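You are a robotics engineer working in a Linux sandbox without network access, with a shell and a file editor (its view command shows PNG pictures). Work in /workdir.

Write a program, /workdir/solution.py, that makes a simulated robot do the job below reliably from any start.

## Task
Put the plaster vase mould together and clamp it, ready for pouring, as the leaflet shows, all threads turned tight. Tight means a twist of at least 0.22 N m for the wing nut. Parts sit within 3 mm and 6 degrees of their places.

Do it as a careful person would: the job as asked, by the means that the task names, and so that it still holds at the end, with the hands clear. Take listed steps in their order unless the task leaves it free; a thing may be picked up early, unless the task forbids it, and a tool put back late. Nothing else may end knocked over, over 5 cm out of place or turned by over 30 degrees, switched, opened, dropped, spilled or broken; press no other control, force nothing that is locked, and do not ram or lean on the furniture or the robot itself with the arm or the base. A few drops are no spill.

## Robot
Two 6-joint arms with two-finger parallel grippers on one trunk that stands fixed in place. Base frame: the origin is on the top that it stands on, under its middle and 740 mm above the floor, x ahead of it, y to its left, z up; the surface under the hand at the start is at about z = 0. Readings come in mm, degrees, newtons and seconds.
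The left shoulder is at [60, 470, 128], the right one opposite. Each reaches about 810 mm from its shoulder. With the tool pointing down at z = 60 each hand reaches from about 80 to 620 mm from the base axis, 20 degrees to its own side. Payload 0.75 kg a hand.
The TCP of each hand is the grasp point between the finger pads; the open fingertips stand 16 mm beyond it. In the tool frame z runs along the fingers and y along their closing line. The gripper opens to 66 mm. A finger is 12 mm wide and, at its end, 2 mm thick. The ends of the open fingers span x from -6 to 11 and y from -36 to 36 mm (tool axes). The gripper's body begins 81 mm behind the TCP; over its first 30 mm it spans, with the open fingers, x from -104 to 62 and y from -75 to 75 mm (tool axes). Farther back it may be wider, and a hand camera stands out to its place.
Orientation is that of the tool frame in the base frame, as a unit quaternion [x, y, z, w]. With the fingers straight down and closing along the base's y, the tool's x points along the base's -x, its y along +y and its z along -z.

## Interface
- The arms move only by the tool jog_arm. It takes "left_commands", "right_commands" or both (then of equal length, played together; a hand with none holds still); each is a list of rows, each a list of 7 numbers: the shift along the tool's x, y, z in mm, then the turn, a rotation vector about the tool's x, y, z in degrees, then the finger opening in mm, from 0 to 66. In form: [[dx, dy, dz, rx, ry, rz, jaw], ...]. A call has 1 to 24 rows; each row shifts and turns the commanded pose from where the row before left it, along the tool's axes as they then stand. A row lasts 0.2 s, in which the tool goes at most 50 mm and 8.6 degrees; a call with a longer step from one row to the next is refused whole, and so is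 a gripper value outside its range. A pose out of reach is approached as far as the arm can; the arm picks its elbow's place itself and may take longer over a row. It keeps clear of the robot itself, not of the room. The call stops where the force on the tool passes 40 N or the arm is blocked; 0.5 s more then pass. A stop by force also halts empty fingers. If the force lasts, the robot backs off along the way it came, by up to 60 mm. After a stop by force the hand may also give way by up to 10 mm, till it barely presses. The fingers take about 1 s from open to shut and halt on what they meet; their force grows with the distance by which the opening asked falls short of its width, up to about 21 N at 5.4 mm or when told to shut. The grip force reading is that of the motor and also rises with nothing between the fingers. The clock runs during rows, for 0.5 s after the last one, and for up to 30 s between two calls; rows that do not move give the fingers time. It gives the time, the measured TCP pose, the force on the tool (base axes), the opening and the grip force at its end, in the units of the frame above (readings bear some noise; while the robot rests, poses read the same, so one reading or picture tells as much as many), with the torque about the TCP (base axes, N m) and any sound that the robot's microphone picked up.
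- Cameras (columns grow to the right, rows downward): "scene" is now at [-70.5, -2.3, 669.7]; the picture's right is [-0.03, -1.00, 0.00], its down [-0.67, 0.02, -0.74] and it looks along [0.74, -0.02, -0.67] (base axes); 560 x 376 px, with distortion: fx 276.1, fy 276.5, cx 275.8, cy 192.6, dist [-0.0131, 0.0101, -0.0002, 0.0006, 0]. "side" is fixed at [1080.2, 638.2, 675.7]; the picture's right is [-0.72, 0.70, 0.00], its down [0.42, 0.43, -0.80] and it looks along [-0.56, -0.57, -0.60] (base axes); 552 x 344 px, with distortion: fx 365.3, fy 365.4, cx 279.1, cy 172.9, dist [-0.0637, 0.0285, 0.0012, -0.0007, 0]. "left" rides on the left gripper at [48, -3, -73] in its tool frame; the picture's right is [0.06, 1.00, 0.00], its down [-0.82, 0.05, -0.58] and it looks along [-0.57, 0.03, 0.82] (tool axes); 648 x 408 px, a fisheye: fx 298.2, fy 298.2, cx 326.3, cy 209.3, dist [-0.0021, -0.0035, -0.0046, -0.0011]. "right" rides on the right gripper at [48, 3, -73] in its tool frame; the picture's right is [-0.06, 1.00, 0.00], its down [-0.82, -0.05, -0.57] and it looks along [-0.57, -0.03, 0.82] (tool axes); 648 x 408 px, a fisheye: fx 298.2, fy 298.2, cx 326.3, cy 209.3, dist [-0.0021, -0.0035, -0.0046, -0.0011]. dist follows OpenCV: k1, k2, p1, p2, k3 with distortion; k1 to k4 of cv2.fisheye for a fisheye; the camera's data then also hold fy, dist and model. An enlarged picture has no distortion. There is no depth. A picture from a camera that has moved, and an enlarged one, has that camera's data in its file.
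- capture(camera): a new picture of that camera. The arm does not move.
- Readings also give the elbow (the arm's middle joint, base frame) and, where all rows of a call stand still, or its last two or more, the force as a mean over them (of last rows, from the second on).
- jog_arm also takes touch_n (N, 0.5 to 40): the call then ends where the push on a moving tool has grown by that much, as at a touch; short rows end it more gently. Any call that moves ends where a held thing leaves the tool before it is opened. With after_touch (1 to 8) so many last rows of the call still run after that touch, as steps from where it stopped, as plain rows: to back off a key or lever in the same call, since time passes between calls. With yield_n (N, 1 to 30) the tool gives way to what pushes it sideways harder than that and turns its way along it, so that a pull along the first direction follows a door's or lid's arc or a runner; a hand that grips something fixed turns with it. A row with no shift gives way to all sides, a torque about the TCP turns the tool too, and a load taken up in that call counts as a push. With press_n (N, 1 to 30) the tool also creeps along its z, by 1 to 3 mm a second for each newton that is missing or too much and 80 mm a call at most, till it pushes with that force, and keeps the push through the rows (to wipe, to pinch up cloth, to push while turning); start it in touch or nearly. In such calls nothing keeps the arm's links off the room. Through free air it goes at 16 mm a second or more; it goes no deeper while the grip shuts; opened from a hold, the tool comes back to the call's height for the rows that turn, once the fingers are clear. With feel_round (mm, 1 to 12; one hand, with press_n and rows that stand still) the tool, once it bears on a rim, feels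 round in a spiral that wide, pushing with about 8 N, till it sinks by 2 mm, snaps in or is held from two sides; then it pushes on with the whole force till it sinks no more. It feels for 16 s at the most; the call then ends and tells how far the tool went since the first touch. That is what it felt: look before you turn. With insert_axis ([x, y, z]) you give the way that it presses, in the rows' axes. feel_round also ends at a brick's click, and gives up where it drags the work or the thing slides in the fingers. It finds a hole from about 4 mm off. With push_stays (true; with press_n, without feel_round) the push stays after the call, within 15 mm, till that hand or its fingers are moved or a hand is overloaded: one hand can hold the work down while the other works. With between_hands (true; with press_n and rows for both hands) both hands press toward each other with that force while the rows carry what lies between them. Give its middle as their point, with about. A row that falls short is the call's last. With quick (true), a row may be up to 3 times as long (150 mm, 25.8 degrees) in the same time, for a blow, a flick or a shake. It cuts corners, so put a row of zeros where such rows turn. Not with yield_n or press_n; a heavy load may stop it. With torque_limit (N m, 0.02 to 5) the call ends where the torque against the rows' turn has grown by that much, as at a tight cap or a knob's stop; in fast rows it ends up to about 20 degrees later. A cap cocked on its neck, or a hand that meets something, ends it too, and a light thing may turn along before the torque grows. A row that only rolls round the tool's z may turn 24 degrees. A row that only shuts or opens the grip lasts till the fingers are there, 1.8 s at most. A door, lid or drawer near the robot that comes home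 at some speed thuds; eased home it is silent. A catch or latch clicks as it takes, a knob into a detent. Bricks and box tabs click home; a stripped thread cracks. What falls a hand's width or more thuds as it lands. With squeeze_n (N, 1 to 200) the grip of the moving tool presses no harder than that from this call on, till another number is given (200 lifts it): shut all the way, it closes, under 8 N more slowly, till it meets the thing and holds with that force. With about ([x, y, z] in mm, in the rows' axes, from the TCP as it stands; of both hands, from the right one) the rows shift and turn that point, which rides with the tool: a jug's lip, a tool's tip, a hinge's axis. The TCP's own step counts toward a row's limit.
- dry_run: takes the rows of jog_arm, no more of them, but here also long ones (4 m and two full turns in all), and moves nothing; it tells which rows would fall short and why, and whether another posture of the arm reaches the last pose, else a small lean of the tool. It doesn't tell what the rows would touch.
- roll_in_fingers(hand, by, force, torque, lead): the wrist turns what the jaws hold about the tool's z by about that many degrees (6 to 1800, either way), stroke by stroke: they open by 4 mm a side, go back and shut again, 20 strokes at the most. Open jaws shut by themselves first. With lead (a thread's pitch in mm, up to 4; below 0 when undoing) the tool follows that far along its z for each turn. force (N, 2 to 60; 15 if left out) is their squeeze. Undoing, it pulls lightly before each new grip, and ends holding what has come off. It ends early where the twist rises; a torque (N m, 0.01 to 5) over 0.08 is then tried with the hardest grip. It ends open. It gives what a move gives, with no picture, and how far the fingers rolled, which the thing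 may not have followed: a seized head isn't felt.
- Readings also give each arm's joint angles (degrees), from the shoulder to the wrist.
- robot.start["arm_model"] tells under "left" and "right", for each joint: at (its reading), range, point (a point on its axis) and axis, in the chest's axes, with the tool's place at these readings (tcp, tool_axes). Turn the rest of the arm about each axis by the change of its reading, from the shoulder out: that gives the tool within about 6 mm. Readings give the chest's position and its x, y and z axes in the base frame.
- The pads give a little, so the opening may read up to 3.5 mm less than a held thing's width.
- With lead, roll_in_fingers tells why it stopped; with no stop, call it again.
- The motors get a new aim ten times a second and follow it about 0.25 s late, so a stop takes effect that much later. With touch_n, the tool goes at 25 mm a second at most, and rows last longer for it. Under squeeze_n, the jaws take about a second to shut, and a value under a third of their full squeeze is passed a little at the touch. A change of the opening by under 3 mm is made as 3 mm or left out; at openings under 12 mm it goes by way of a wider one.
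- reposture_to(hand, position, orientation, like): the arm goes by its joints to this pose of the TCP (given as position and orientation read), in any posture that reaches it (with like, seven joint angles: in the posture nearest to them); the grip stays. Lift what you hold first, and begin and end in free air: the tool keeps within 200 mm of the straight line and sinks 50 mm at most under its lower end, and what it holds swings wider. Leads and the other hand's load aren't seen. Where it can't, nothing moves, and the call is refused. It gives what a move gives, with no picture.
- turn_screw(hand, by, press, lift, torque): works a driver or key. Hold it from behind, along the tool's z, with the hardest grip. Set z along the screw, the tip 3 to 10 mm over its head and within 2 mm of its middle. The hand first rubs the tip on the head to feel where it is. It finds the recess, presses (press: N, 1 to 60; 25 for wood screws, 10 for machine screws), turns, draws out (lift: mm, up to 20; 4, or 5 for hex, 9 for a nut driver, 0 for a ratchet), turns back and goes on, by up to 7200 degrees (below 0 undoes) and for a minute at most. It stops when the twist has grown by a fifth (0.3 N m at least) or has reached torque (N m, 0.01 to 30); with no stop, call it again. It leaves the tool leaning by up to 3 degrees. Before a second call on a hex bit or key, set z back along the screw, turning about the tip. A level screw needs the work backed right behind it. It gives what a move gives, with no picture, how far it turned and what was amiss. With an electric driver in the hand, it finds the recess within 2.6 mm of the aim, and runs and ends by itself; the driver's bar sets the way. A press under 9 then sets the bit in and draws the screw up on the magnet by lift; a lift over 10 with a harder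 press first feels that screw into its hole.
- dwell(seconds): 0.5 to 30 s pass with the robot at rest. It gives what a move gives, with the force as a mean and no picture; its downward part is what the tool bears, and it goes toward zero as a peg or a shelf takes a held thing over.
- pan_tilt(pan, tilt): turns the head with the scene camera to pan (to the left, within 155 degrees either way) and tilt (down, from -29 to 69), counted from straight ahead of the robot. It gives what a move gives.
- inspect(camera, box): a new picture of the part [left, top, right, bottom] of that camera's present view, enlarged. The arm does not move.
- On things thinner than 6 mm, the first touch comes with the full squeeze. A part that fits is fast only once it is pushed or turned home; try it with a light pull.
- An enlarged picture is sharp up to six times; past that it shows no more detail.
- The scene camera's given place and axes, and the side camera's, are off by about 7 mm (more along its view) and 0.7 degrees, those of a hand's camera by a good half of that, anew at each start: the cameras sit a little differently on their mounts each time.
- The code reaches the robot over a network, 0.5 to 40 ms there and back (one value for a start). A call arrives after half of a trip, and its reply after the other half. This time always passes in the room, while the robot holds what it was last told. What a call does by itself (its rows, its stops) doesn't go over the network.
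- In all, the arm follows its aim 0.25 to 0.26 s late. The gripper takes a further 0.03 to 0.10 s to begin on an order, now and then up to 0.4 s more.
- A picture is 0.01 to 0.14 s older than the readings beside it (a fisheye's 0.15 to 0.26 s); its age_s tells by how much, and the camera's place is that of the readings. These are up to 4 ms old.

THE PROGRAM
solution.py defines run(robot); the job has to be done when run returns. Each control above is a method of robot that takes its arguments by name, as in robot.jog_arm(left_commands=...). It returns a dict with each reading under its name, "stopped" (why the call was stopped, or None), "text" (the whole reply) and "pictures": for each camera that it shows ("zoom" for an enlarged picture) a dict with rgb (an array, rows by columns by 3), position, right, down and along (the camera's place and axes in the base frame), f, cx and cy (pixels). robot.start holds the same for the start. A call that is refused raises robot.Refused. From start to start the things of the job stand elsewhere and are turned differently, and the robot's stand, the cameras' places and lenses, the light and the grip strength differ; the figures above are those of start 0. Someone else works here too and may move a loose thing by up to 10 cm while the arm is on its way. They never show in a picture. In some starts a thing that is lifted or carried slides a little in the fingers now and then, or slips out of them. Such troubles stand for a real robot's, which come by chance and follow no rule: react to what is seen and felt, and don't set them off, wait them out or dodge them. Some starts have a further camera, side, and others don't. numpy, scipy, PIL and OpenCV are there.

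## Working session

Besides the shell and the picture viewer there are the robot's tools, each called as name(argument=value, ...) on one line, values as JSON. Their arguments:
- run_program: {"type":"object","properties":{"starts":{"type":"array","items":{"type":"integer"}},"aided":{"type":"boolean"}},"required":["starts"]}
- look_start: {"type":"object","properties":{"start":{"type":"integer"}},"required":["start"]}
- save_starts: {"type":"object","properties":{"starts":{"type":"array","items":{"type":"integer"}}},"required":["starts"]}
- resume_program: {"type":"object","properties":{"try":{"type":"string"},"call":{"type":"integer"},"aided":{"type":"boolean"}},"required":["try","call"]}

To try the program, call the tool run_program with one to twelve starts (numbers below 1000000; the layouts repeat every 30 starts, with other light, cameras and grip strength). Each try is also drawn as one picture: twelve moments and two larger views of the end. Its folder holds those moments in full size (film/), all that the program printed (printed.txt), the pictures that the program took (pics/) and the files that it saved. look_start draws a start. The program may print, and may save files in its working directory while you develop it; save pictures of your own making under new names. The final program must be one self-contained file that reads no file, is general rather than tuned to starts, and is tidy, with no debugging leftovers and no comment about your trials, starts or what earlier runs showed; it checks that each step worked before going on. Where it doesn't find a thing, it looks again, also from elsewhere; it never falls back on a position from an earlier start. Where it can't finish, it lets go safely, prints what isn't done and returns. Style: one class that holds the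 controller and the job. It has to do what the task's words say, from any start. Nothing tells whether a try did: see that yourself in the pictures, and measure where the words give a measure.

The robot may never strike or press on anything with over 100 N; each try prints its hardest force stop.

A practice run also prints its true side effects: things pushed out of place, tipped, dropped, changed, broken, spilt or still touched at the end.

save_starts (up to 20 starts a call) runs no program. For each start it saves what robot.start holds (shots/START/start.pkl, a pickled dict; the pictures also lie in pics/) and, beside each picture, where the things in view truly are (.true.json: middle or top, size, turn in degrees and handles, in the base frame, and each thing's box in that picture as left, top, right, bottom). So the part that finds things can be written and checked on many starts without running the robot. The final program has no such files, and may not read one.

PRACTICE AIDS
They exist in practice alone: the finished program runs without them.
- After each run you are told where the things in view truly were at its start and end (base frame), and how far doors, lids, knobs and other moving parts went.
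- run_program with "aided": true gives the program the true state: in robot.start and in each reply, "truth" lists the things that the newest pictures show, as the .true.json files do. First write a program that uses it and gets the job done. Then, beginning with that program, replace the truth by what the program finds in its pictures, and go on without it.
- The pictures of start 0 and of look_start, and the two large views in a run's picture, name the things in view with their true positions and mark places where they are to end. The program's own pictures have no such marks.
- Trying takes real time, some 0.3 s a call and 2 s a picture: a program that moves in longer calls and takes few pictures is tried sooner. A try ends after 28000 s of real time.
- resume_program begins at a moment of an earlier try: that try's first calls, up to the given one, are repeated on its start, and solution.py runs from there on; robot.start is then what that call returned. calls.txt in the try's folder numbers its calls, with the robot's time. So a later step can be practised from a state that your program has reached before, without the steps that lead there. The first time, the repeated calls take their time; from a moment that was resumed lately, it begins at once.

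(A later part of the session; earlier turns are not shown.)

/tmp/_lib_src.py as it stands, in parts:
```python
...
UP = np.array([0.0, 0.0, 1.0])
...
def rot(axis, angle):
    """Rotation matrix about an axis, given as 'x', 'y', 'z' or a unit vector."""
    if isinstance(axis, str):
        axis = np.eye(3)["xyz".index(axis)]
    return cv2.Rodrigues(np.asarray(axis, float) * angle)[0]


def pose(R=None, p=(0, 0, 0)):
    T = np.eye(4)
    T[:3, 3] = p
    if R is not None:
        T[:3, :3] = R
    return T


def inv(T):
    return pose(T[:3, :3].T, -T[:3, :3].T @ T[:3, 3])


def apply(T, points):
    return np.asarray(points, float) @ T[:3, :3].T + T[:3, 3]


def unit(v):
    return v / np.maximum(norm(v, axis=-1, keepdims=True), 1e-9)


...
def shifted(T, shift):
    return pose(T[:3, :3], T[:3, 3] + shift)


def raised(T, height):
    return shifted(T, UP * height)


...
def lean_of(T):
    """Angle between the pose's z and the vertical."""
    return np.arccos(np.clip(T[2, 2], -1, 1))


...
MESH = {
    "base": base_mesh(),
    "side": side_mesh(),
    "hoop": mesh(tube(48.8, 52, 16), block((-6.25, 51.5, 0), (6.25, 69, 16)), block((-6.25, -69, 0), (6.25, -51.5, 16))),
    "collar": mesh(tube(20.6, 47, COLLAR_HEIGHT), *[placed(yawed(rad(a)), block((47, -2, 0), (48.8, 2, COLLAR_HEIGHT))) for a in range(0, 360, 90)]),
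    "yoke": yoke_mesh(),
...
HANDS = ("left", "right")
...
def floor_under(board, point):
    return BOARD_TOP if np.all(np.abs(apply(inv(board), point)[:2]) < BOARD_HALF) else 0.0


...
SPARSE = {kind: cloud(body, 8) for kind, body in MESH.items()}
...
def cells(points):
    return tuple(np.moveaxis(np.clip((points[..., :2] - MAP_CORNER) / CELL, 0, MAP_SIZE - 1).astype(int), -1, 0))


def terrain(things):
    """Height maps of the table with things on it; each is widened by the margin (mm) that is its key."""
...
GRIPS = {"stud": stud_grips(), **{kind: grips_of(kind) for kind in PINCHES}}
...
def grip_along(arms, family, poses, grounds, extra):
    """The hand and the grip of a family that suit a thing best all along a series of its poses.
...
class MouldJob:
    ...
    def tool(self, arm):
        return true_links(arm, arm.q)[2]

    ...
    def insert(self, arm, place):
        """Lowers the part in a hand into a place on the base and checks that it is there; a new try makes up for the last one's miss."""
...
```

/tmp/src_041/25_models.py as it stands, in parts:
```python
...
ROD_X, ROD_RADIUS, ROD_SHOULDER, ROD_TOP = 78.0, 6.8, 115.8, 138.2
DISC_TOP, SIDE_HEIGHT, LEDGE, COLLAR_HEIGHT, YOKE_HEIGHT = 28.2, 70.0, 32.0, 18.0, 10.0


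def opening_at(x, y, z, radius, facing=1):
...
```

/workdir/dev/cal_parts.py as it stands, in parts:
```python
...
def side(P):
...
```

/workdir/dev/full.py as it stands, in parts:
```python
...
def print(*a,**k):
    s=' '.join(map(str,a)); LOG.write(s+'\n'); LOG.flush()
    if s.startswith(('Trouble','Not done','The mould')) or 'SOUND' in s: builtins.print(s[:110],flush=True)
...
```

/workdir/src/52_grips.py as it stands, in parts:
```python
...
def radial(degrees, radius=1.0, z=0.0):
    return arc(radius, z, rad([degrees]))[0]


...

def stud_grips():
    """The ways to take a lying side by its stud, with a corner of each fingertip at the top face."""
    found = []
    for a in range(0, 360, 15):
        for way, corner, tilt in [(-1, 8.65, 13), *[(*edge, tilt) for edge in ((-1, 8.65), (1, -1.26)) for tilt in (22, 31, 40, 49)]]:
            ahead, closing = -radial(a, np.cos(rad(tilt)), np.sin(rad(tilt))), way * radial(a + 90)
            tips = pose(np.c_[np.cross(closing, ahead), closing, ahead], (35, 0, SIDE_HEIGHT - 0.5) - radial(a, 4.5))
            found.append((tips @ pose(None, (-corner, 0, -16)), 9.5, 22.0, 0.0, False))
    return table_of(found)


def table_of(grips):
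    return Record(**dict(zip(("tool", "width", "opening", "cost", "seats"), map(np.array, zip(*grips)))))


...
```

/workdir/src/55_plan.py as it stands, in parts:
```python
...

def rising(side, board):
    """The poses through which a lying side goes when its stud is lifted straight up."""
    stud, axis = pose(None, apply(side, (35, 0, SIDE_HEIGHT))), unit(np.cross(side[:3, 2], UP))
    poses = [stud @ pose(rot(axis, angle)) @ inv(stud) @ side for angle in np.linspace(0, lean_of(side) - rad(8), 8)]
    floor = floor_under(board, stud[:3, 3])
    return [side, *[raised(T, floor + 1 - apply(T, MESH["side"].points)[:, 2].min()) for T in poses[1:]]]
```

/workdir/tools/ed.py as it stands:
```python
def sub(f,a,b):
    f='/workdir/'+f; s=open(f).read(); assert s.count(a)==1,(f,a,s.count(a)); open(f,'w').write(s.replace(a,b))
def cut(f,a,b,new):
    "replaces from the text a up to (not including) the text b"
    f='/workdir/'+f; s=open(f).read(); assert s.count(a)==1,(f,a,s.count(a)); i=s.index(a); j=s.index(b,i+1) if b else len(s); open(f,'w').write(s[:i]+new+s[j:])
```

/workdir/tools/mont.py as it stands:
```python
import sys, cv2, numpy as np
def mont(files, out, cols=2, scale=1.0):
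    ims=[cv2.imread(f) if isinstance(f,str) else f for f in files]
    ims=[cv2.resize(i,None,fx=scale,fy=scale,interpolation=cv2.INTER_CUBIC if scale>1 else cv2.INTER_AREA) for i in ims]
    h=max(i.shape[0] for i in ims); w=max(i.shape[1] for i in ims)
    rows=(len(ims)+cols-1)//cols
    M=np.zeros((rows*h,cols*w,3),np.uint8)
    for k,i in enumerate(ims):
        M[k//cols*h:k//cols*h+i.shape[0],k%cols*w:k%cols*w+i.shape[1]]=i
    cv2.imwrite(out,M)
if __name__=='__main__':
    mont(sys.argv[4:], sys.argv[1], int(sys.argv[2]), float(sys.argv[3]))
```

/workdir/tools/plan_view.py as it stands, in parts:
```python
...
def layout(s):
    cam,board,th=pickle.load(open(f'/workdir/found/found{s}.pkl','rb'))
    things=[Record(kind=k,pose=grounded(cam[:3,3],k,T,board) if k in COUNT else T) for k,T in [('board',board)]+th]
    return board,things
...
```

```bash
cd /workdir; cat src/20_mesh.py; cat dev/base.py dev/full.py dev/t15.py dev/t16.py; cat tools/mk.sh tools/tr.sh tools/lg.sh tools/tp.sh
```

```text
# ---------------------------------------------------------------- meshes

def loft(rings, caps=True):
    """Triangles that join equally long, anticlockwise rings of points, from the bottom up."""
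    rings = np.asarray(rings, float)
    count, n = rings.shape[:2]
    faces = []
    for k in range(count - 1):
        for i in range(n):
            a, b = k * n + i, k * n + (i + 1) % n
            faces += [(a, b, b + n), (a, b + n, a + n)]
    for i in range(n // 2 - 1 if caps else 0):
        j, top = n - 1 - i, (count - 1) * n
        faces += [(i, j, i + 1), (i + 1, j, j - 1), (top + i, top + i + 1, top + j), (top + i + 1, top + j - 1, top + j)]
    return rings.reshape(-1, 3), np.array(faces)


def arc(radius, z, angles):
    return np.c_[radius * np.cos(angles), radius * np.sin(angles), np.full(len(angles), z)]


def lathe(profile, n=32, at=(0, 0, 0), caps=True):
    """Body of revolution from (radius, z) pairs."""
    angles = np.arange(n) * 2 * np.pi / n
    return loft([arc(r, z, angles) + at for r, z in profile], caps)


def prism(outline, bottom, top):
    return loft([[(x, y, z) for x, y in outline] for z in (bottom, top)])


def block(low, high):
    return prism([(low[0], low[1]), (high[0], low[1]), (high[0], high[1]), (low[0], high[1])], low[2], high[2])


def placed(T, piece):
    return apply(T, piece[0]), piece[1]


def mesh(*pieces, plain=()):
    """Joins pieces to a mesh that knows its edges. Pieces in plain hide things but give no edges to fit."""
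    every = [*pieces, *plain]
    starts = np.cumsum([0] + [len(points) for points, _ in every])
    points = np.vstack([points for points, _ in every])
    faces = np.vstack([faces + start for (_, faces), start in zip(every, starts)])
    corners = points[faces]
    normals = unit(np.cross(corners[:, 1] - corners[:, 0], corners[:, 2] - corners[:, 0]))
    beside = {}
    for k, face in enumerate(faces.tolist()):
        for a, b in zip(face, face[1:] + face[:1]):
            if a < starts[len(pieces)]:
                beside.setdefault((min(a, b), max(a, b)), []).append(k)
    edges = np.array(list(beside), int).reshape(-1, 2)
    pairs = np.array([(k[0], k[-1]) for k in beside.values()], int).reshape(-1, 2)
    bend = np.sum(normals[pairs[:, 0]] * normals[pairs[:, 1]], axis=1)
    sharp = (bend < np.cos(rad(35))) | (pairs[:, 0] == pairs[:, 1])
    middle = (points.min(0) + points.max(0)) / 2
    return Record(points=points, faces=faces, normals=normals, edges=edges, pairs=pairs, sharp=sharp,
                  middle=middle, radius=norm(points - middle, axis=1).max())



import pickle, time, base64, io
np.set_printoptions(precision=1, suppress=True, linewidth=200)
SHOTS=[0]; VERBOSE=True
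def deg(d): return np.r_[d[:3],np.degrees(d[3:])]
_fit=fit; _locate=locate
def shot(view,items,name):
    im=np.clip(view.rgb,0,255).astype(np.uint8)[...,::-1].copy()
    for b,T,others in items:
        e=edge_points(view,b,T,others,400)
        for p,o in zip(project(view,apply(T,e.points)),e.outline):
            cv2.circle(im,tuple(int(round(x*16)) for x in p),14,(0,255,0) if o else (255,0,255),-1,cv2.LINE_AA,4)
    cv2.imwrite(f'{name}.jpg',im,[cv2.IMWRITE_JPEG_QUALITY,88])
def traced(name,show=lambda *a,**k:''):
    old=getattr(MouldJob,name)
    def new(self,*a,**k):
        print(f'[{self.clock:.0f}] {name}',*[x.hand if hasattr(x,'hand') else x.kind if hasattr(x,'kind') else x if isinstance(x,(str,int)) else '' for x in a],flush=True)
        return old(self,*a,**k)
    setattr(MouldJob,name,new)
_note=MouldJob.note
def note(self,reply):
    self.clock=reply.get('clock',getattr(self,'clock',0)); self.calls=getattr(self,'calls',-1)+1; self.reply=reply
    if reply.get('stopped'): print('   STOPPED',reply['stopped'])
    for k in reply:
        if 'sound' in k or 'heard' in k:
            if reply[k]: print('   SOUND',reply[k])
    if 'truth' in reply: self.truth=reply['truth']
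    return _note(self,reply)
MouldJob.note=note
_look=MouldJob.look
def look(self,arm,points):
    v=_look(self,arm,points); SHOTS[0]+=1; v.n=SHOTS[0]; v.items=[]
    pickle.dump(dict(pic=self.reply['pictures']['zoom'],pose=v.pose,tool=self.tool(arm),opening=arm.opening,things=[(t.kind,t.pose) for t in self.things()],truth=getattr(self,'truth',None)),open(f'v{v.n:03d}.pkl','wb'))
    return v
MouldJob.look=look
def logged(view,body,T0,r,others):
    if hasattr(view,'n'):
        kind=next((k for k,m in MESH.items() if m is body),'mould')
        print(f'   v{view.n} {kind} score {r.score:.2f} share {r.share:.2f} moved {deg(offset(r.pose,T0))}',flush=True)
        view.items=[i for i in view.items if i[0] is not body]+[(body,r.pose,others)]; shot(view,view.items,f'v{view.n:03d}')
DEPTH=[0]
def locate(view,kind,guesses,reach,others=(),*a,**k):
    DEPTH[0]+=1; r=_locate(view,kind,guesses,reach,others,*a,**k); DEPTH[0]-=1
    logged(view,MESH[kind],guesses[len(guesses)//2],r,others); return r
def checkpoint(job,name):
    pickle.dump({k:v for k,v in vars(job).items() if k not in('robot','reply','truth')},open(f'cp_{name}.pkl','wb')); print(f'CHECKPOINT {name} call {job.calls}')
def restore(job,blob):
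    vars(job).update(pickle.loads(base64.b64decode(blob)))
    for t in job.seated: t.tight=getattr(t,'tight',True); t.missed=False
    for a in job.arms: a.mishaps={k:0*GRIPS[k].cost for k in GRIPS}
    job.note(job.robot.start); job.calls-=1
_track=track
def track(view,body,T,spread,others,*a,**k):
    r=_track(view,body,T,spread,others,*a,**k)
    if r.score>getattr(view,'best',{}).get(id(body),0): view.best={**getattr(view,'best',{}),id(body):r.score+.03}; logged(view,body,T,r,others)
    return r
_misfit=misfit
def misfit(kind,T,seat):
    m=_misfit(kind,T,seat); M=pose(None,MESH[kind].middle); print(f'   misfit {m:.2f}',deg(offset(inv(seat@M)@T@M,np.eye(4)))); return m
_settle=MouldJob.settle
def settle(self,arm,goal,within=1,point=(3,0,10)):
    c=self.calls; _settle(self,arm,goal,within,point)
    if within<1.2 or self.calls-c>5: print(f'   settle {self.calls-c} calls, left',apply(self.tool(arm),point)-apply(goal,point))
MouldJob.settle=settle
_setjaw=MouldJob.set_jaw
def set_jaw(self,arm,o,**k):
    _setjaw(self,arm,o,**k)
    if o==0: print('   closed',arm.opening,self.reply[arm.hand+'_grasp_force'])
MouldJob.set_jaw=set_jaw
_next=next_move
def next_move(arms,kind,start,*a):
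    t=time.time(); m=_next(arms,kind,start,*a)
    if len(a)<4 and m and time.time()-t<3 and not VERBOSE: return m
    print('   plan',kind,m and f'{m.arm.hand} cost {m.cost:.1f} n{m.count} lean {np.degrees(np.pi-lean_of(start@m.approach)):.0f}/{np.degrees(np.pi-lean_of(m.target@m.grip.tool)):.0f} s{np.degrees(norm(rotvec(m.approach[:3,:3].T@m.grip.tool[:3,:3]))):.0f} w{m.grip.width:.0f} at {m.grip.tool[:3,3].round()} from {start[:2,3].round()} t{np.degrees(lean_of(start)):.0f} r{np.degrees(np.arcsin(start[2,0])):.0f} to {m.target[:3,3].round()} t{np.degrees(lean_of(m.target)):.0f}',f'{time.time()-t:.1f}s'); return m
def begin(robot):
    job=MouldJob(robot)
    if 'BLOB' in globals():
        restore(job,BLOB); return job
    for arm in job.arms: job.take_charge(arm)
    job.survey()
    for arm in job.arms:
        job.measure_mount(arm); job.calibrate(arm); job.park(arm)
    checkpoint(job,'cal'); return job
def true_of(job,word,near):
    c=[t for t in job.truth if t['name'].endswith(word)]
    t=min(c,key=lambda t:norm(np.array(t['centre'])-near)) if c else None
    return t and (t['centre'],t['yaw'],t.get('tilt'))
_roll=MouldJob.roll
def roll(self,arm,angle,step,**k):
    r=_roll(self,arm,angle,step,**k)
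    if 0<angle<.1 or r: print('   roll q %.0f M %.2f'%(np.degrees(arm.q[5]),arm.moment[2]),r)
    return r
MouldJob.roll=roll
_onrod=MouldJob.find_on_rod
def find_on_rod(self,arm,nut):
    r=_onrod(self,arm,nut); print('   on rod, left %.1f'%r[1]); return r
MouldJob.find_on_rod=find_on_rod
for _n in ('stand_up','draw_base','fit_part','tighten','look_around','calibrate','set_down'): traced(_n)
_adv=MouldJob.advance
def advance(self):
    if self.base: 
        self.steps=getattr(self,'steps',0)+1; checkpoint(self,self.steps)
    return _adv(self)
MouldJob.advance=advance
_fm=MouldJob.find_missing
def find_missing(self,view):
    n={id(t) for t in self.things()}; _fm(self,view)
    new=[f'{t.kind[:2]}({t.pose[0,3]:.0f},{t.pose[1,3]:.0f},{np.degrees(yaw_of(t.pose)):.0f}/{np.degrees(lean_of(t.pose)):.0f})' for t in self.things() if id(t) not in n]
    if new: print('   new',*new)
    if any(map(self.missing,COUNT)): print('   MISSING',[k for k in COUNT if self.missing(k)])
MouldJob.find_missing=find_missing
_ov=MouldJob.overview
def overview(self):
    v=_ov(self); SHOTS[0]+=1; v.n=SHOTS[0]; v.items=[]; v.quiet=True
    self.last_view=None
    pickle.dump(dict(rgb=np.clip(v.rgb,0,255).astype(np.uint8),pose=v.pose,f=v.f,centre=v.centre,grey=v.grey,things=[(t.kind,t.pose) for t in self.things()]),open(f'v{v.n:03d}.pkl','wb'))
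    return v
MouldJob.overview=overview
_logged=logged
def logged(view,body,T0,r,others):
    if getattr(view,'quiet',False) and r.score>.62 and any(m is body for m in MESH.values()): return
    _logged(view,body,T0,r,others)
_gp=grip_for_pull
def grip_for_pull(arms,base,rod,shift,ground):
    m=_gp(arms,base,rod,shift,ground); print('   pull',rod,shift,m and (m.arm.hand,round(m.cost,1),round(np.degrees(np.pi-lean_of(base@m.grip.tool))))); return m
import builtins,sys,traceback
LOG=open('log.txt','w'); SHORT=[]
def print(*a,**k):
    s=' '.join(map(str,a)); LOG.write(s+'\n'); LOG.flush()
    if s.startswith(('Trouble','Not done','The mould')) or 'SOUND' in s: builtins.print(s[:110],flush=True)
def run(robot):
    job=MouldJob(robot)
    if 'BLOB' in globals():
        restore(job,BLOB); job.take_charge=lambda arm:None
        del job.take_charge; MouldJob.take_charge=lambda self,arm:None
    job.work()
def print(*a,**k):
    import builtins
    s=' '.join(map(str,a)); LOG.write(s+'\n'); LOG.flush()
    if s.startswith(('Trouble','RESULT')) or 'SOUND' in s or 'closed' in s: builtins.print(s[:150],flush=True)
LOG=open('log.txt','w')
def snap(job,name):
    for cam in ('side','scene'):
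        if cam in job.lenses:
            if cam=='side' : continue
            v=view_of(job.call('capture',camera=cam)['pictures'][cam]); p=project(v,job.tool(job.arms[1])[:3,3])
            p=np.clip(p,(70,47),v.size-(70,47))
            cv2.imwrite(f'{name}.jpg',job.call('inspect',camera=cam,box=[int(p[0]-70),int(p[1]-47),int(p[0]+70),int(p[1]+47)])['pictures']['zoom']['rgb'][...,::-1])
def run(robot):
    job=MouldJob(robot)
    if 'BLOB' in globals(): restore(job,BLOB)
    else:
        for arm in job.arms: job.take_charge(arm)
        job.survey(); job.calibrate(job.arms[1]); checkpoint(job,'cal')
    for k in range(3):
        lying=[t for t in job.loose if t.kind=='side' and lean_of(t.pose)>1]
        if not lying: break
        try: job.stand_up(lying[0])
        except Trouble as e: print('Trouble',e); job.free_hands()
        job.survey()
        print('RESULT',[(t.pose[:3,3].round(),round(np.degrees(lean_of(t.pose)))) for t in job.loose if t.kind=='side' and t.pose[0,3]<300])
def run(robot):
    job=MouldJob(robot); restore(job,BLOB); arm=job.arms[1]
    side=[t for t in job.loose if t.kind=='side' and lean_of(t.pose)>1][0]
    def choose():
        poses, askew = rising(side.pose, job.board), (side.pose @ GRIPS["stud"].tool)[:, 2, 1]
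        return grip_along(job.arms, "stud", poses, [job.ground(side)] * len(poses), 20 * askew ** 2)
    move,goal=job.reach_for(side,choose); grip=move.grip
    def see(tag):
        job.call('dwell',seconds=.5); P=job.tool(arm)@inv(grip.tool); v=job.look(arm,apply(P,MESH['side'].points)); v.n=None; del v.n
        f=max((_track(v,MESH['side'],P@pose(None,(35,0,73))@pose(rot('y',rad(a)),(0,0,-z))@pose(None,(-35,0,-73)),(3,3,3,.1,.1,.1),[]) for a in (0,-8,8) for z in (0,4)),key=lambda f:f.score)
        shot(v,[(MESH['side'],f.pose,[])],'s'+tag); S=pose(None,(35,0,73))
        print(tag,'open',arm.opening,'score %.2f'%f.score,'stud off',deg(offset(inv(P@S)@f.pose@S,np.eye(4))),'tilt %.0f'%np.degrees(lean_of(f.pose)))
    arm.jaw=22.; job.settle(arm,backed(goal,20),2.5); job.settle(arm,goal,1.5); see('a')
    job.set_jaw(arm,0); see('b')
    poses=rising(side.pose,job.board); shift=(goal-poses[0]@grip.tool)[:3,3]
    for k,T in enumerate(poses[1:]):
        try: job.glide(arm,shifted(T@grip.tool,shift),stride=4,free=False)
        except Trouble as e: print(str(e)[:80])
        see(f'c{k}')
        if arm.opening<2: break
cd /workdir; cat src/*.py dev/base.py > solution.py
if [ -n "$2" ]; then echo "BLOB='$(base64 -w0 $2)'" >> solution.py; fi
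cat dev/$1.py >> solution.py; python3 -m py_compile solution.py
# context of each trouble
for r in "$@"; do echo "=== $r"; grep -v "roll q\|base score 0.[6-9]\|STOPPED\|CHECKP\|mould score 0.[6-9]" /workdir/runs/$r/log.txt | sed 's/  */ /g' | grep -B${B:-5} "^Trouble" | grep -v "^--" | cut -c1-125; done
# usage: lg.sh rundir from_pattern
awk -v p="$2" 'f||$0~p{f=1;print}' /workdir/runs/$1/log.txt | grep -v "roll q\|base score\|on rod\|STOPPED.*torque" | sed 's/  */ /g' | cut -c1-${3:-140}
export OMP_NUM_THREADS=1 OPENBLAS_NUM_THREADS=1; cd /workdir
S=${*:-$(seq 0 29)}; A=$(echo $S | tr ' ' '\n' | awk 'NR%2'); B=$(echo $S | tr ' ' '\n' | awk 'NR%2==0')
python3 dev/test_plan.py $A > /tmp/o1 2>&1 & sleep 1; python3 dev/test_plan.py $B > /tmp/o2 2>&1; wait; cat /tmp/o1 /tmp/o2 | sort -n -s | cut -c1-330
```

```bash
cd /workdir; cat dev/test_plan.py; cat tools/plan_view.py; cat tools/lib.py
```

```text
import sys,time,re; sys.path.insert(0,'/workdir/tools')
from plan_view import *
arms=[Record(hand=h,zeros=np.zeros(6),stand=np.eye(4),mishaps={k:0*GRIPS[k].cost for k in GRIPS}) for h in HANDS]
KINDS=os.environ.get('K','side hoop collar yoke nut funnel').split()
for s in map(int,sys.argv[1:]):
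    board,things=layout(s); t0=time.time()
    base=[t for t in things if t.kind=='base'][0]; base.pose=yawed(yaw_of(base.pose),(*base.pose[:2,3],12))
    log=[]
    at=np.array([[*base.pose[:2,3],yaw_of(base.pose)]])
    if rod_strain(arms,at)[0]>8:
        oth=[t for t in things if t.kind not in('board','base')]
        d=plan_drag(arms,base.pose,board,oth)
        log.append(f'DRAG{len(d.pulls)}({d.at[0]:.0f},{d.at[1]:.0f},{np.degrees(d.at[2]):.0f})')
        for t,h in zip(oth,d.hits):
            if h and t.kind in COUNT:
                g=terrain([o for o in things if o is not t]); P=free_places(t.kind,board,terrain([o for o in things if o is not t]+[Record(kind='base',pose=yawed(a[2],(*a[:2],12))) for a in d.trail]))
                m=next_move(arms,t.kind,t.pose,P,g,board)
                log.append(f'clear {t.kind} {m and round(float(m.cost))}')
                if m: t.pose=m.rest
        base.pose=yawed(d.at[2],(*d.at[:2],12))
    seated=[]
    for kind in ['side']*4+['hoop','collar','yoke','nut','nut','funnel']:
        goals=seats_for(kind,base.pose,seated); opts=[]; left=[t for t in things if t.kind==kind and not any(t is x for x in seated)]
        for t in left if kind in KINDS else []:
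            g=terrain([o for o in things if o is not t]); m=next_move(arms,kind,t.pose,goals,g,board)
            if m: opts.append((m.cost,t,m,g))
        if not opts:
            t=left[0]
            if kind in KINDS: log.append(f'FAIL-{kind}({t.pose[0,3]:.0f},{t.pose[1,3]:.0f},{np.degrees(lean_of(t.pose)):.0f})')
            t.pose=goals.poses[0]; seated.append(t); continue
        c,t,m,g=min(opts,key=lambda o:o[0]); msg=f'{kind[:2]}{c:.0f}:'
        for _ in range(5):
            if m is None: msg+='LOST'; break
            sl=np.degrees(norm(rotvec(m.approach[:3,:3].T@m.grip.tool[:3,:3])))
            msg+=m.arm.hand[0].upper()+f'{np.degrees(np.pi-lean_of(t.pose@m.approach)):.0f}/{np.degrees(np.pi-lean_of(m.target@m.grip.tool)):.0f}'+(f's{sl:.0f}' if sl>1 else '')+(f'w{m.grip.width:.0f}'+'uT-l'[int(min(np.degrees(lean_of(m.target))/25,3))] if kind=='nut' and m.count>1 else '')
            t.pose=m.rest
            if m.count==1: break
            m=next_move(arms,kind,t.pose,goals,g,board)
        if kind=='nut': t.pose=raised(t.pose,-8)
        seated.append(t); log.append(msg)
    print(s,f"{time.time()-t0:.0f}s"," ".join(l for l in log if not re.match(r"..[0-7]:",l)),flush=True)
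import sys; sys.path.insert(0,'/workdir/tools')
from lib import *
def layout(s):
    cam,board,th=pickle.load(open(f'/workdir/found/found{s}.pkl','rb'))
    things=[Record(kind=k,pose=grounded(cam[:3,3],k,T,board) if k in COUNT else T) for k,T in [('board',board)]+th]
    return board,things
def top(things,label=''):
    h=terrain(things)[0][40:360,110:690]
    im=cv2.applyColorMap(np.clip(h*1.7,0,255).astype(np.uint8)[::-1,::-1].copy(),cv2.COLORMAP_TURBO)
    cv2.putText(im,label,(4,16),0,0.55,(255,255,255),1)
    for hnd in HANDS:
        for r in (600,700): cv2.circle(im,(int(690-(SHOULDER[hnd][1]+800)/2),int(360-SHOULDER[hnd][0]/2)),r//2,(200,200,200),1)
    return im
if __name__=='__main__':
    ims=[top(layout(s)[1],str(s)) for s in map(int,sys.argv[1:])]
    while len(ims)%3: ims.append(0*ims[0])
    cv2.imwrite('/workdir/view/a.png',np.vstack([np.hstack(ims[i:i+3]) for i in range(0,len(ims),3)]))
import glob, pickle, sys, json, os
sys.path.insert(0,'/workdir/tools')
from mont import mont
_src=''.join(open(f).read() for f in sorted(glob.glob('/workdir/src/*.py')))
open('/tmp/_lib_src.py','w').write(_src)
exec(compile(_src,'/tmp/_lib_src.py','exec'))
np.set_printoptions(precision=2, suppress=True, linewidth=200)
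def draw(view, items, img=None, scale=1, others=()):
    im=cv2.resize(np.clip(view.rgb,0,255).astype(np.uint8)[...,::-1].copy(),None,fx=scale,fy=scale,interpolation=cv2.INTER_CUBIC) if img is None else img
    for k,(b,T) in enumerate(items):
        e=edge_points(view,b,T,others,500)
        for p,o in zip(project(view,apply(T,e.points)),e.outline):
            cv2.circle(im,tuple(int(round(((x+.5)*scale-.5)*16)) for x in p),12,(0,255,0) if o else (255,0,255),-1,cv2.LINE_AA,4)
    return im
def calib(make, P, names, obs, iters=8, spread=(30,30,30,.2,.2,.2), span=4, verbose=True):
    "joint fit of shape parameters and a pose per observation; obs: list of [view, T]"
    for it in range(iters):
        m=make(P); dm=[]
        for n in names:
            Q=dict(P); Q[n]+=0.05; dm.append((make(Q).points-m.points)/0.05)
        N=len(names); H=np.zeros((N+6*len(obs),)*2); g=np.zeros(len(H)); sc=[]
        for k,o in enumerate(obs):
            v,T=o[:2]
            e=edge_points(v,m,T,(),900); px,nr=edge_frames(v,T,e); gap,w=nearest_steps(v,px,nr,span)
            J=pixel_motion(v,T,e.points,nr); ed=m.edges[e.edge]
            S=np.stack([np.sum(((d[ed[:,0]]*(1-e.part)+d[ed[:,1]]*e.part)@T[:3,:3].T)*J[:,:3],1) for d in dm],1)
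            sc.append(np.mean(np.sqrt(w)*np.exp(-(gap/1.5)**2)))
            w=w/(1+(gap/(span/2.5))**2)**2
            A=np.c_[S,J]; ix=np.r_[np.arange(N),N+6*k+np.arange(6)]
            H[np.ix_(ix,ix)]+=A.T@(A*w[:,None]); g[ix]+=A.T@(w*gap)
        H+=np.diag(np.r_[np.ones(N)*3,np.tile(1/np.array(spread)**2,len(obs))])
        d=np.linalg.solve(H,g)
        for n,x in zip(names,d): P[n]+=x
        for k,o in enumerate(obs): o[1]=nudged(o[1],d[N+6*k:N+6*k+6])
    if verbose: print({n:round(float(P[n]),2) for n in names}, np.round(sc,2))
    return P
def rectify(view,T,u0,u1,v0,v1,s=6,grid=10):
    "picture of the plane z=0 of frame T"
    u,v=np.meshgrid(np.arange(u0,u1,1/s),np.arange(v1,v0,-1/s))
    im=np.clip(sample(view.rgb,project(view,apply(T,np.dstack([u,v,0*u])))),0,255).astype(np.uint8)[...,::-1].copy()
    for x in np.arange(np.ceil(u0/grid)*grid,u1,grid):
        for y in np.arange(np.ceil(v0/grid)*grid,v1,grid):
            cv2.drawMarker(im,(int((x-u0)*s),int((v1-y)*s)),(0,0,255) if x==0 or y==0 else (255,0,0),0,5,1)
    return im
def load(s):
    return pickle.load(open(sorted(glob.glob(f'/workdir/runs/0[12][890]_start{s}/data.pkl'))[-1],'rb'))
def bgr(v): return np.clip(v.rgb,0,255).astype(np.uint8)[...,::-1].copy()
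def true_things(truth):
    "kind -> list of (centre, yaw, tilt)"
    out={}
    for t in truth: out.setdefault(t['name'].split()[-1],[]).append((np.array(t['centre'],float),rad(t['yaw']),rad(t.get('tilt') or 0)))
    return out
def centred(m,R,c): 
    p=m.points@R.T; return pose(R,np.array(c)-(p.min(0)+p.max(0))/2)
```

```bash
cd /workdir; python3 tools/plan_view.py 9 20 23; cat > /tmp/a.py <<'E'
import sys; sys.path.insert(0,'/workdir/tools')
from plan_view import *
arms=[Record(hand=h,zeros=np.zeros(6),stand=np.eye(4),mishaps={k:0*GRIPS[k].cost for k in GRIPS}) for h in HANDS]
def rising2(side,board,slide,end=0):
    floor=floor_under(board,side[:3,3]); axis=unit(np.cross(side[:3,2],UP))
    edge=pose(None,apply(side,(15,0,0))); lean=lean_of(side)
    out=[]; stud=lambda T: apply(T,(35,0,70))
    for ang in np.linspace(0,lean-rad(end),9):
        T=edge@pose(rot(axis,ang))@inv(edge)@side
        H=edge@pose(rot(axis,min(ang,slide)))@inv(edge)@side
        T=shifted(T,(stud(side)-stud(H))*(1,1,0))
        out.append(raised(T,floor-apply(T,MESH['side'].points)[:,2].min()))
    return out
G=GRIPS['stud']
for s in (9,20,23):
    board,things=layout(s)
    for t in things:
        if t.kind=='side' and lean_of(t.pose)>1:
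            print(s,t.pose[:3,3],t.pose[:3,2],t.pose[:3,0], 'board edge x', apply(board,(-165,t.pose[1,3],0)))
            g=terrain([o for o in things if o is not t])
            for slide in (0,30,50,65):
              for end in (0,8):
                P=rising2(t.pose,board,rad(slide),end); ask=(t.pose@G.tool)[:,2,1]
                ok=np.arange(len(G.cost))%9==0
                m=grip_along(arms,'stud',P,[g]*len(P),np.where(ok,20*ask**2,np.inf))
                under=g[4][cells(apply(P[-1],SPARSE['side']))].max()
                print('  ',slide,end,m and (m.arm.hand,round(m.cost,1),m.grip.tool[:3,2].round(2)),P[-1][:3,3],under)
E
python3 /tmp/a.py
```

```text
9 [ 268.42 -336.93  -15.16] [-1.    0.04 -0.  ] [-0.  0.  1.] board edge x [ 297.38 -380.43    0.  ]
   0 0 None [ 253.38 -336.3     0.05] 11.9
   0 8 None [ 253.53 -336.3    -2.11] 11.9
   30 0 None [ 234.13 -335.49    0.05] 0.0
   30 8 ('right', np.float64(2.7), array([-0.97,  0.  , -0.22])) [ 234.28 -335.49   -2.11] 0.0
   50 0 None [ 213.26 -334.61    0.05] 0.0
   50 8 ('right', np.float64(2.7), array([-0.97,  0.  , -0.22])) [ 213.4  -334.61   -2.11] 0.0
   65 0 None [ 195.07 -333.84    0.05] 0.0
   65 8 ('right', np.float64(2.6), array([-0.97,  0.  , -0.22])) [ 195.22 -333.84   -2.11] 0.0
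20 [ 288.5  -329.94  -15.17] [-0.98  0.2  -0.01] [-0.  0.  1.] board edge x [ 307.43 -364.01    0.  ]
   0 0 None [ 273.74 -326.89    0.05] 11.9
   0 8 None [ 273.88 -326.92   -2.11] 11.9
   30 0 None [ 254.92 -323.01    0.05] 11.9
   30 8 ('right', np.float64(3.8), array([-0.97,  0.  , -0.22])) [ 255.06 -323.04   -2.11] 11.9
   50 0 None [ 234.47 -318.79    0.05] 0.0
   50 8 ('right', np.float64(2.7), array([-0.97,  0.  , -0.22])) [ 234.62 -318.82   -2.11] 0.0
   65 0 None [ 216.66 -315.11    0.05] 0.0
   65 8 ('right', np.float64(2.2), array([-0.97,  0.  , -0.22])) [ 216.8  -315.14   -2.11] 0.0
23 [ 286.84 -248.72  -15.14] [-0.99  0.11 -0.01] [-0.01  0.01  1.  ] board edge x [ 301.14 -196.44    0.  ]
   0 0 None [ 271.82 -247.08    0.05] 11.9
   0 8 ('right', np.float64(3.6), array([-0.94,  0.25, -0.22])) [ 271.96 -247.09   -2.11] 11.9
   30 0 None [ 252.79 -244.99    0.05] 11.9
   30 8 ('right', np.float64(3.6), array([-0.94,  0.25, -0.22])) [ 252.94 -245.01   -2.11] 11.9
   50 0 None [ 232.07 -242.72    0.05] 0.0
   50 8 ('right', np.float64(2.6), array([-0.97,  0.  , -0.22])) [ 232.22 -242.74   -2.11] 0.0
   65 0 None [ 214.01 -240.74    0.05] 0.0
   65 8 ('right', np.float64(2.6), array([-0.97,  0.  , -0.22])) [ 214.15 -240.76   -2.11] 0.0
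```

View /workdir/view/a.png

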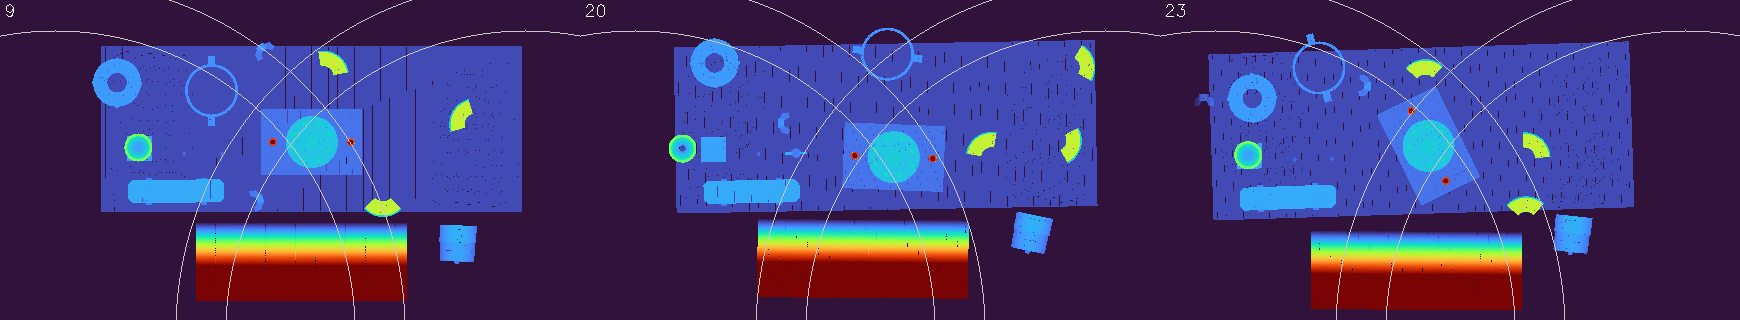

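```bash
cd /workdir; cat > /tmp/e.py <<'E'
import sys; sys.path.insert(0,'tools'); from ed import *
cut('src/52_grips.py','def stud_grips():','def table_of','''def stud_grips():
    """The ways to take a lying side by its stud, with an edge of each finger flat on the top face."""
    found = []
    for a in range(0, 360, 15):
        ahead, closing = -radial(a, np.cos(rad(13)), np.sin(rad(13))), -radial(a + 90)
        tips = pose(np.c_[np.cross(closing, ahead), closing, ahead], STUD - radial(a, 4.5, 0.5))
        found.append((tips @ pose(None, (-8.65, 0, -16)), 9.5, 22.0, 0.0, False))
    return table_of(found)


''')
sub('src/25_models.py','''32.0, 18.0, 10.0
''','''32.0, 18.0, 10.0
STUD = np.array([35.0, 0.0, SIDE_HEIGHT])
''')
s=open('src/55_plan.py').read(); s=s[:s.index('def rising(')]+'''def rising(side, board):
    """The poses through which a lying side goes as its stud is lifted: straight up at first, then over its lower edge."""
    turn, poses = pose(rot(unit(np.cross(side[:3, 2], UP)), (lean_of(side) - rad(6)) / 8)), [side]
    floor = floor_under(board, apply(side, STUD))
    for k in range(8):
        pivot = pose(None, apply(poses[-1], STUD if k < 5 else (15, 0, 0)))
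        T = pivot @ turn @ inv(pivot) @ poses[-1]
        poses.append(raised(T, floor - 0.4 * k - apply(T, MESH["side"].points)[:, 2].min()))
    return poses
'''
open('src/55_plan.py','w').write(s)
E
python3 /tmp/e.py; cat tools/ed.py; sed -n '/def stud_grips/,/def one_of/p' src/52_grips.py; sh tools/mk.sh t15 runs/042_start9/cp_cal.pkl
```

```text
def sub(f,a,b):
    f='/workdir/'+f; s=open(f).read(); assert s.count(a)==1,(f,a,s.count(a)); open(f,'w').write(s.replace(a,b))
def cut(f,a,b,new):
    "replaces from the text a up to (not including) the text b"
    f='/workdir/'+f; s=open(f).read(); assert s.count(a)==1,(f,a,s.count(a)); i=s.index(a); j=s.index(b,i+1) if b else len(s); open(f,'w').write(s[:i]+new+s[j:])
def stud_grips():
    """The ways to take a lying side by its stud, with an edge of each finger flat on the top face."""
    found = []
    for a in range(0, 360, 15):
        ahead, closing = -radial(a, np.cos(rad(13)), np.sin(rad(13))), -radial(a + 90)
        tips = pose(np.c_[np.cross(closing, ahead), closing, ahead], STUD - radial(a, 4.5, 0.5))
        found.append((tips @ pose(None, (-8.65, 0, -16)), 9.5, 22.0, 0.0, False))
    return table_of(found)


def table_of(grips):
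    return Record(**dict(zip(("tool", "width", "opening", "cost", "seats"), map(np.array, zip(*grips)))))


def one_of(grips, k):
```

resume_program(try="042_start9", call=37)

```text
start 9: the program ran to its end; ended at 102 s after 26 calls; force stops 0; side effects: none; picture: runs/044_start9/film.png
truly, at the start (base frame, mm): mould base middle [427.0, -49.0, 81.0], turned 90.0 degrees; plaster mould side middle [588.0, -90.0, 50.0], turned -35.0 degrees; plaster mould side middle [481.0, -345.0, 50.0], turned 61.0 degrees; plaster mould side middle [300.0, -191.0, 50.0], turned 179.0 degrees; plaster mould side middle [226.0, -340.0, 18.0], turned -1.0 degrees; mould hoop middle [533.0, 151.0, 20.0], turned 90.0 degrees; plaster mould collar middle [549.0, 340.0, 21.0], turned 131.0 degrees; wooden yoke middle [333.0, 221.0, 29.0], turned 90.0 degrees; slip funnel middle [418.0, 296.0, 41.0], turned 90.0 degrees; wing nut middle [614.0, 48.0, 21.0], turned -50.0 degrees; wing nut middle [315.0, 60.0, 21.0], turned -161.0 degrees; vase mould leaflet middle [170.0, -30.0, 133.0], turned 90.0 degrees; mould ware board middle [457.0, -49.0, 16.0], turned 90.0 degrees
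truly, at the end (base frame, mm): mould base middle [427.0, -49.0, 81.0], turned 90.0 degrees; plaster mould side middle [588.0, -90.0, 50.0], turned -35.0 degrees; plaster mould side middle [481.0, -345.0, 50.0], turned 61.0 degrees; plaster mould side middle [300.0, -191.0, 50.0], turned 179.0 degrees; plaster mould side middle [247.0, -339.0, 38.0], turned -2.0 degrees; mould hoop middle [533.0, 151.0, 20.0], turned 90.0 degrees; plaster mould collar middle [549.0, 340.0, 21.0], turned 131.0 degrees; wooden yoke middle [333.0, 221.0, 29.0], turned 90.0 degrees; slip funnel middle [418.0, 296.0, 41.0], turned 90.0 degrees; wing nut middle [614.0, 48.0, 21.0], turned -50.0 degrees; wing nut middle [315.0, 60.0, 21.0], turned -161.0 degrees
   closed 8.7 27.0
RESULT [(array([ 218., -332.,    0.]), 0)]
```

```bash
cd /workdir; sh tools/mk.sh t15 runs/042_start20/cp_cal.pkl
```

```text
(no output)
```

resume_program(try="042_start20", call=35)

```text
start 20: the program ran to its end; ended at 97 s after 26 calls; force stops 0; side effects: none; picture: runs/045_start20/film.png
truly, at the start (base frame, mm): mould base middle [402.0, -48.0, 81.0], turned -92.0 degrees; plaster mould side middle [427.0, -403.0, 50.0], turned -107.0 degrees; plaster mould side middle [430.0, -224.0, 50.0], turned 34.0 degrees; plaster mould side middle [589.0, -431.0, 50.0], turned -76.0 degrees; plaster mould side middle [249.0, -321.0, 18.0], turned -60.0 degrees; mould hoop middle [609.0, -36.0, 20.0], turned 171.0 degrees; plaster mould collar middle [594.0, 309.0, 21.0], turned 37.0 degrees; wooden yoke middle [337.0, 236.0, 29.0], turned 91.0 degrees; slip funnel middle [423.0, 373.0, 39.0], turned -95.0 degrees; wing nut middle [413.0, 147.0, 23.0], turned 91.0 degrees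; wing nut middle [473.0, 171.0, 21.0], turned 0.0 degrees; vase mould leaflet middle [181.0, 13.0, 133.0], turned 89.0 degrees; mould ware board middle [465.0, -32.0, 16.0], turned 91.0 degrees
truly, at the end (base frame, mm): mould base middle [402.0, -48.0, 81.0], turned -92.0 degrees; plaster mould side middle [427.0, -403.0, 50.0], turned -107.0 degrees; plaster mould side middle [430.0, -224.0, 50.0], turned 34.0 degrees; plaster mould side middle [589.0, -431.0, 50.0], turned -76.0 degrees; plaster mould side middle [269.0, -325.0, 38.0], turned -11.0 degrees; mould hoop middle [609.0, -36.0, 20.0], turned 171.0 degrees; plaster mould collar middle [594.0, 309.0, 21.0], turned 37.0 degrees; wooden yoke middle [337.0, 236.0, 29.0], turned 91.0 degrees; slip funnel middle [423.0, 373.0, 39.0], turned -95.0 degrees; wing nut middle [413.0, 147.0, 23.0], turned 91.0 degrees; wing nut middle [473.0, 171.0, 21.0], turned 0.0 degrees
   closed 8.9 24.4
RESULT [(array([ 239., -321.,    0.]), 0)]
```

```bash
cd /workdir; sh tools/mk.sh t15 runs/042_start23/cp_cal.pkl
```

```text
(no output)
```

resume_program(try="042_start23", call=35)

```text
start 23: the program ran to its end; ended at 101 s after 26 calls; force stops 0; side effects: none; picture: runs/046_start23/film.png
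truly, at the start (base frame, mm): mould base middle [429.0, 38.0, 81.0], turned -154.0 degrees; plaster mould side middle [587.0, 45.0, 50.0], turned 2.0 degrees; plaster mould side middle [431.0, -175.0, 50.0], turned -42.0 degrees; plaster mould side middle [252.0, -247.0, 18.0], turned 21.0 degrees; plaster mould side middle [312.0, -154.0, 50.0], turned 2.0 degrees; mould hoop middle [589.0, 256.0, 20.0], turned 105.0 degrees; plaster mould collar middle [530.0, 389.0, 21.0], turned 91.0 degrees; wooden yoke middle [331.0, 319.0, 29.0], turned 91.0 degrees; slip funnel middle [415.0, 396.0, 41.0], turned 91.0 degrees; wing nut middle [553.0, 164.0, 21.0], turned 175.0 degrees; wing nut middle [526.0, 485.0, 10.0], turned -89.0 degrees; vase mould leaflet middle [163.0, 65.0, 133.0], turned 89.0 degrees; mould ware board middle [463.0, 53.0, 16.0], turned 91.0 degrees
truly, at the end (base frame, mm): mould base middle [429.0, 38.0, 81.0], turned -154.0 degrees; plaster mould side middle [587.0, 45.0, 50.0], turned 2.0 degrees; plaster mould side middle [431.0, -175.0, 50.0], turned -42.0 degrees; plaster mould side middle [277.0, -248.0, 38.0], turned -5.0 degrees; plaster mould side middle [312.0, -154.0, 50.0], turned 2.0 degrees; mould hoop middle [589.0, 256.0, 20.0], turned 105.0 degrees; plaster mould collar middle [530.0, 389.0, 21.0], turned 91.0 degrees; wooden yoke middle [331.0, 319.0, 29.0], turned 91.0 degrees; slip funnel middle [415.0, 396.0, 41.0], turned 91.0 degrees; wing nut middle [553.0, 164.0, 21.0], turned 175.0 degrees; wing nut middle [526.0, 485.0, 10.0], turned -89.0 degrees
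   closed 8.9 32.8
RESULT [(array([ 275., -152.,   12.]), 0), (array([ 241., -243.,    0.]), 0)]
```

```bash
cd /workdir; sh tools/mk.sh full; cp -r src /tmp/src_047
```

```text
(no output)
```

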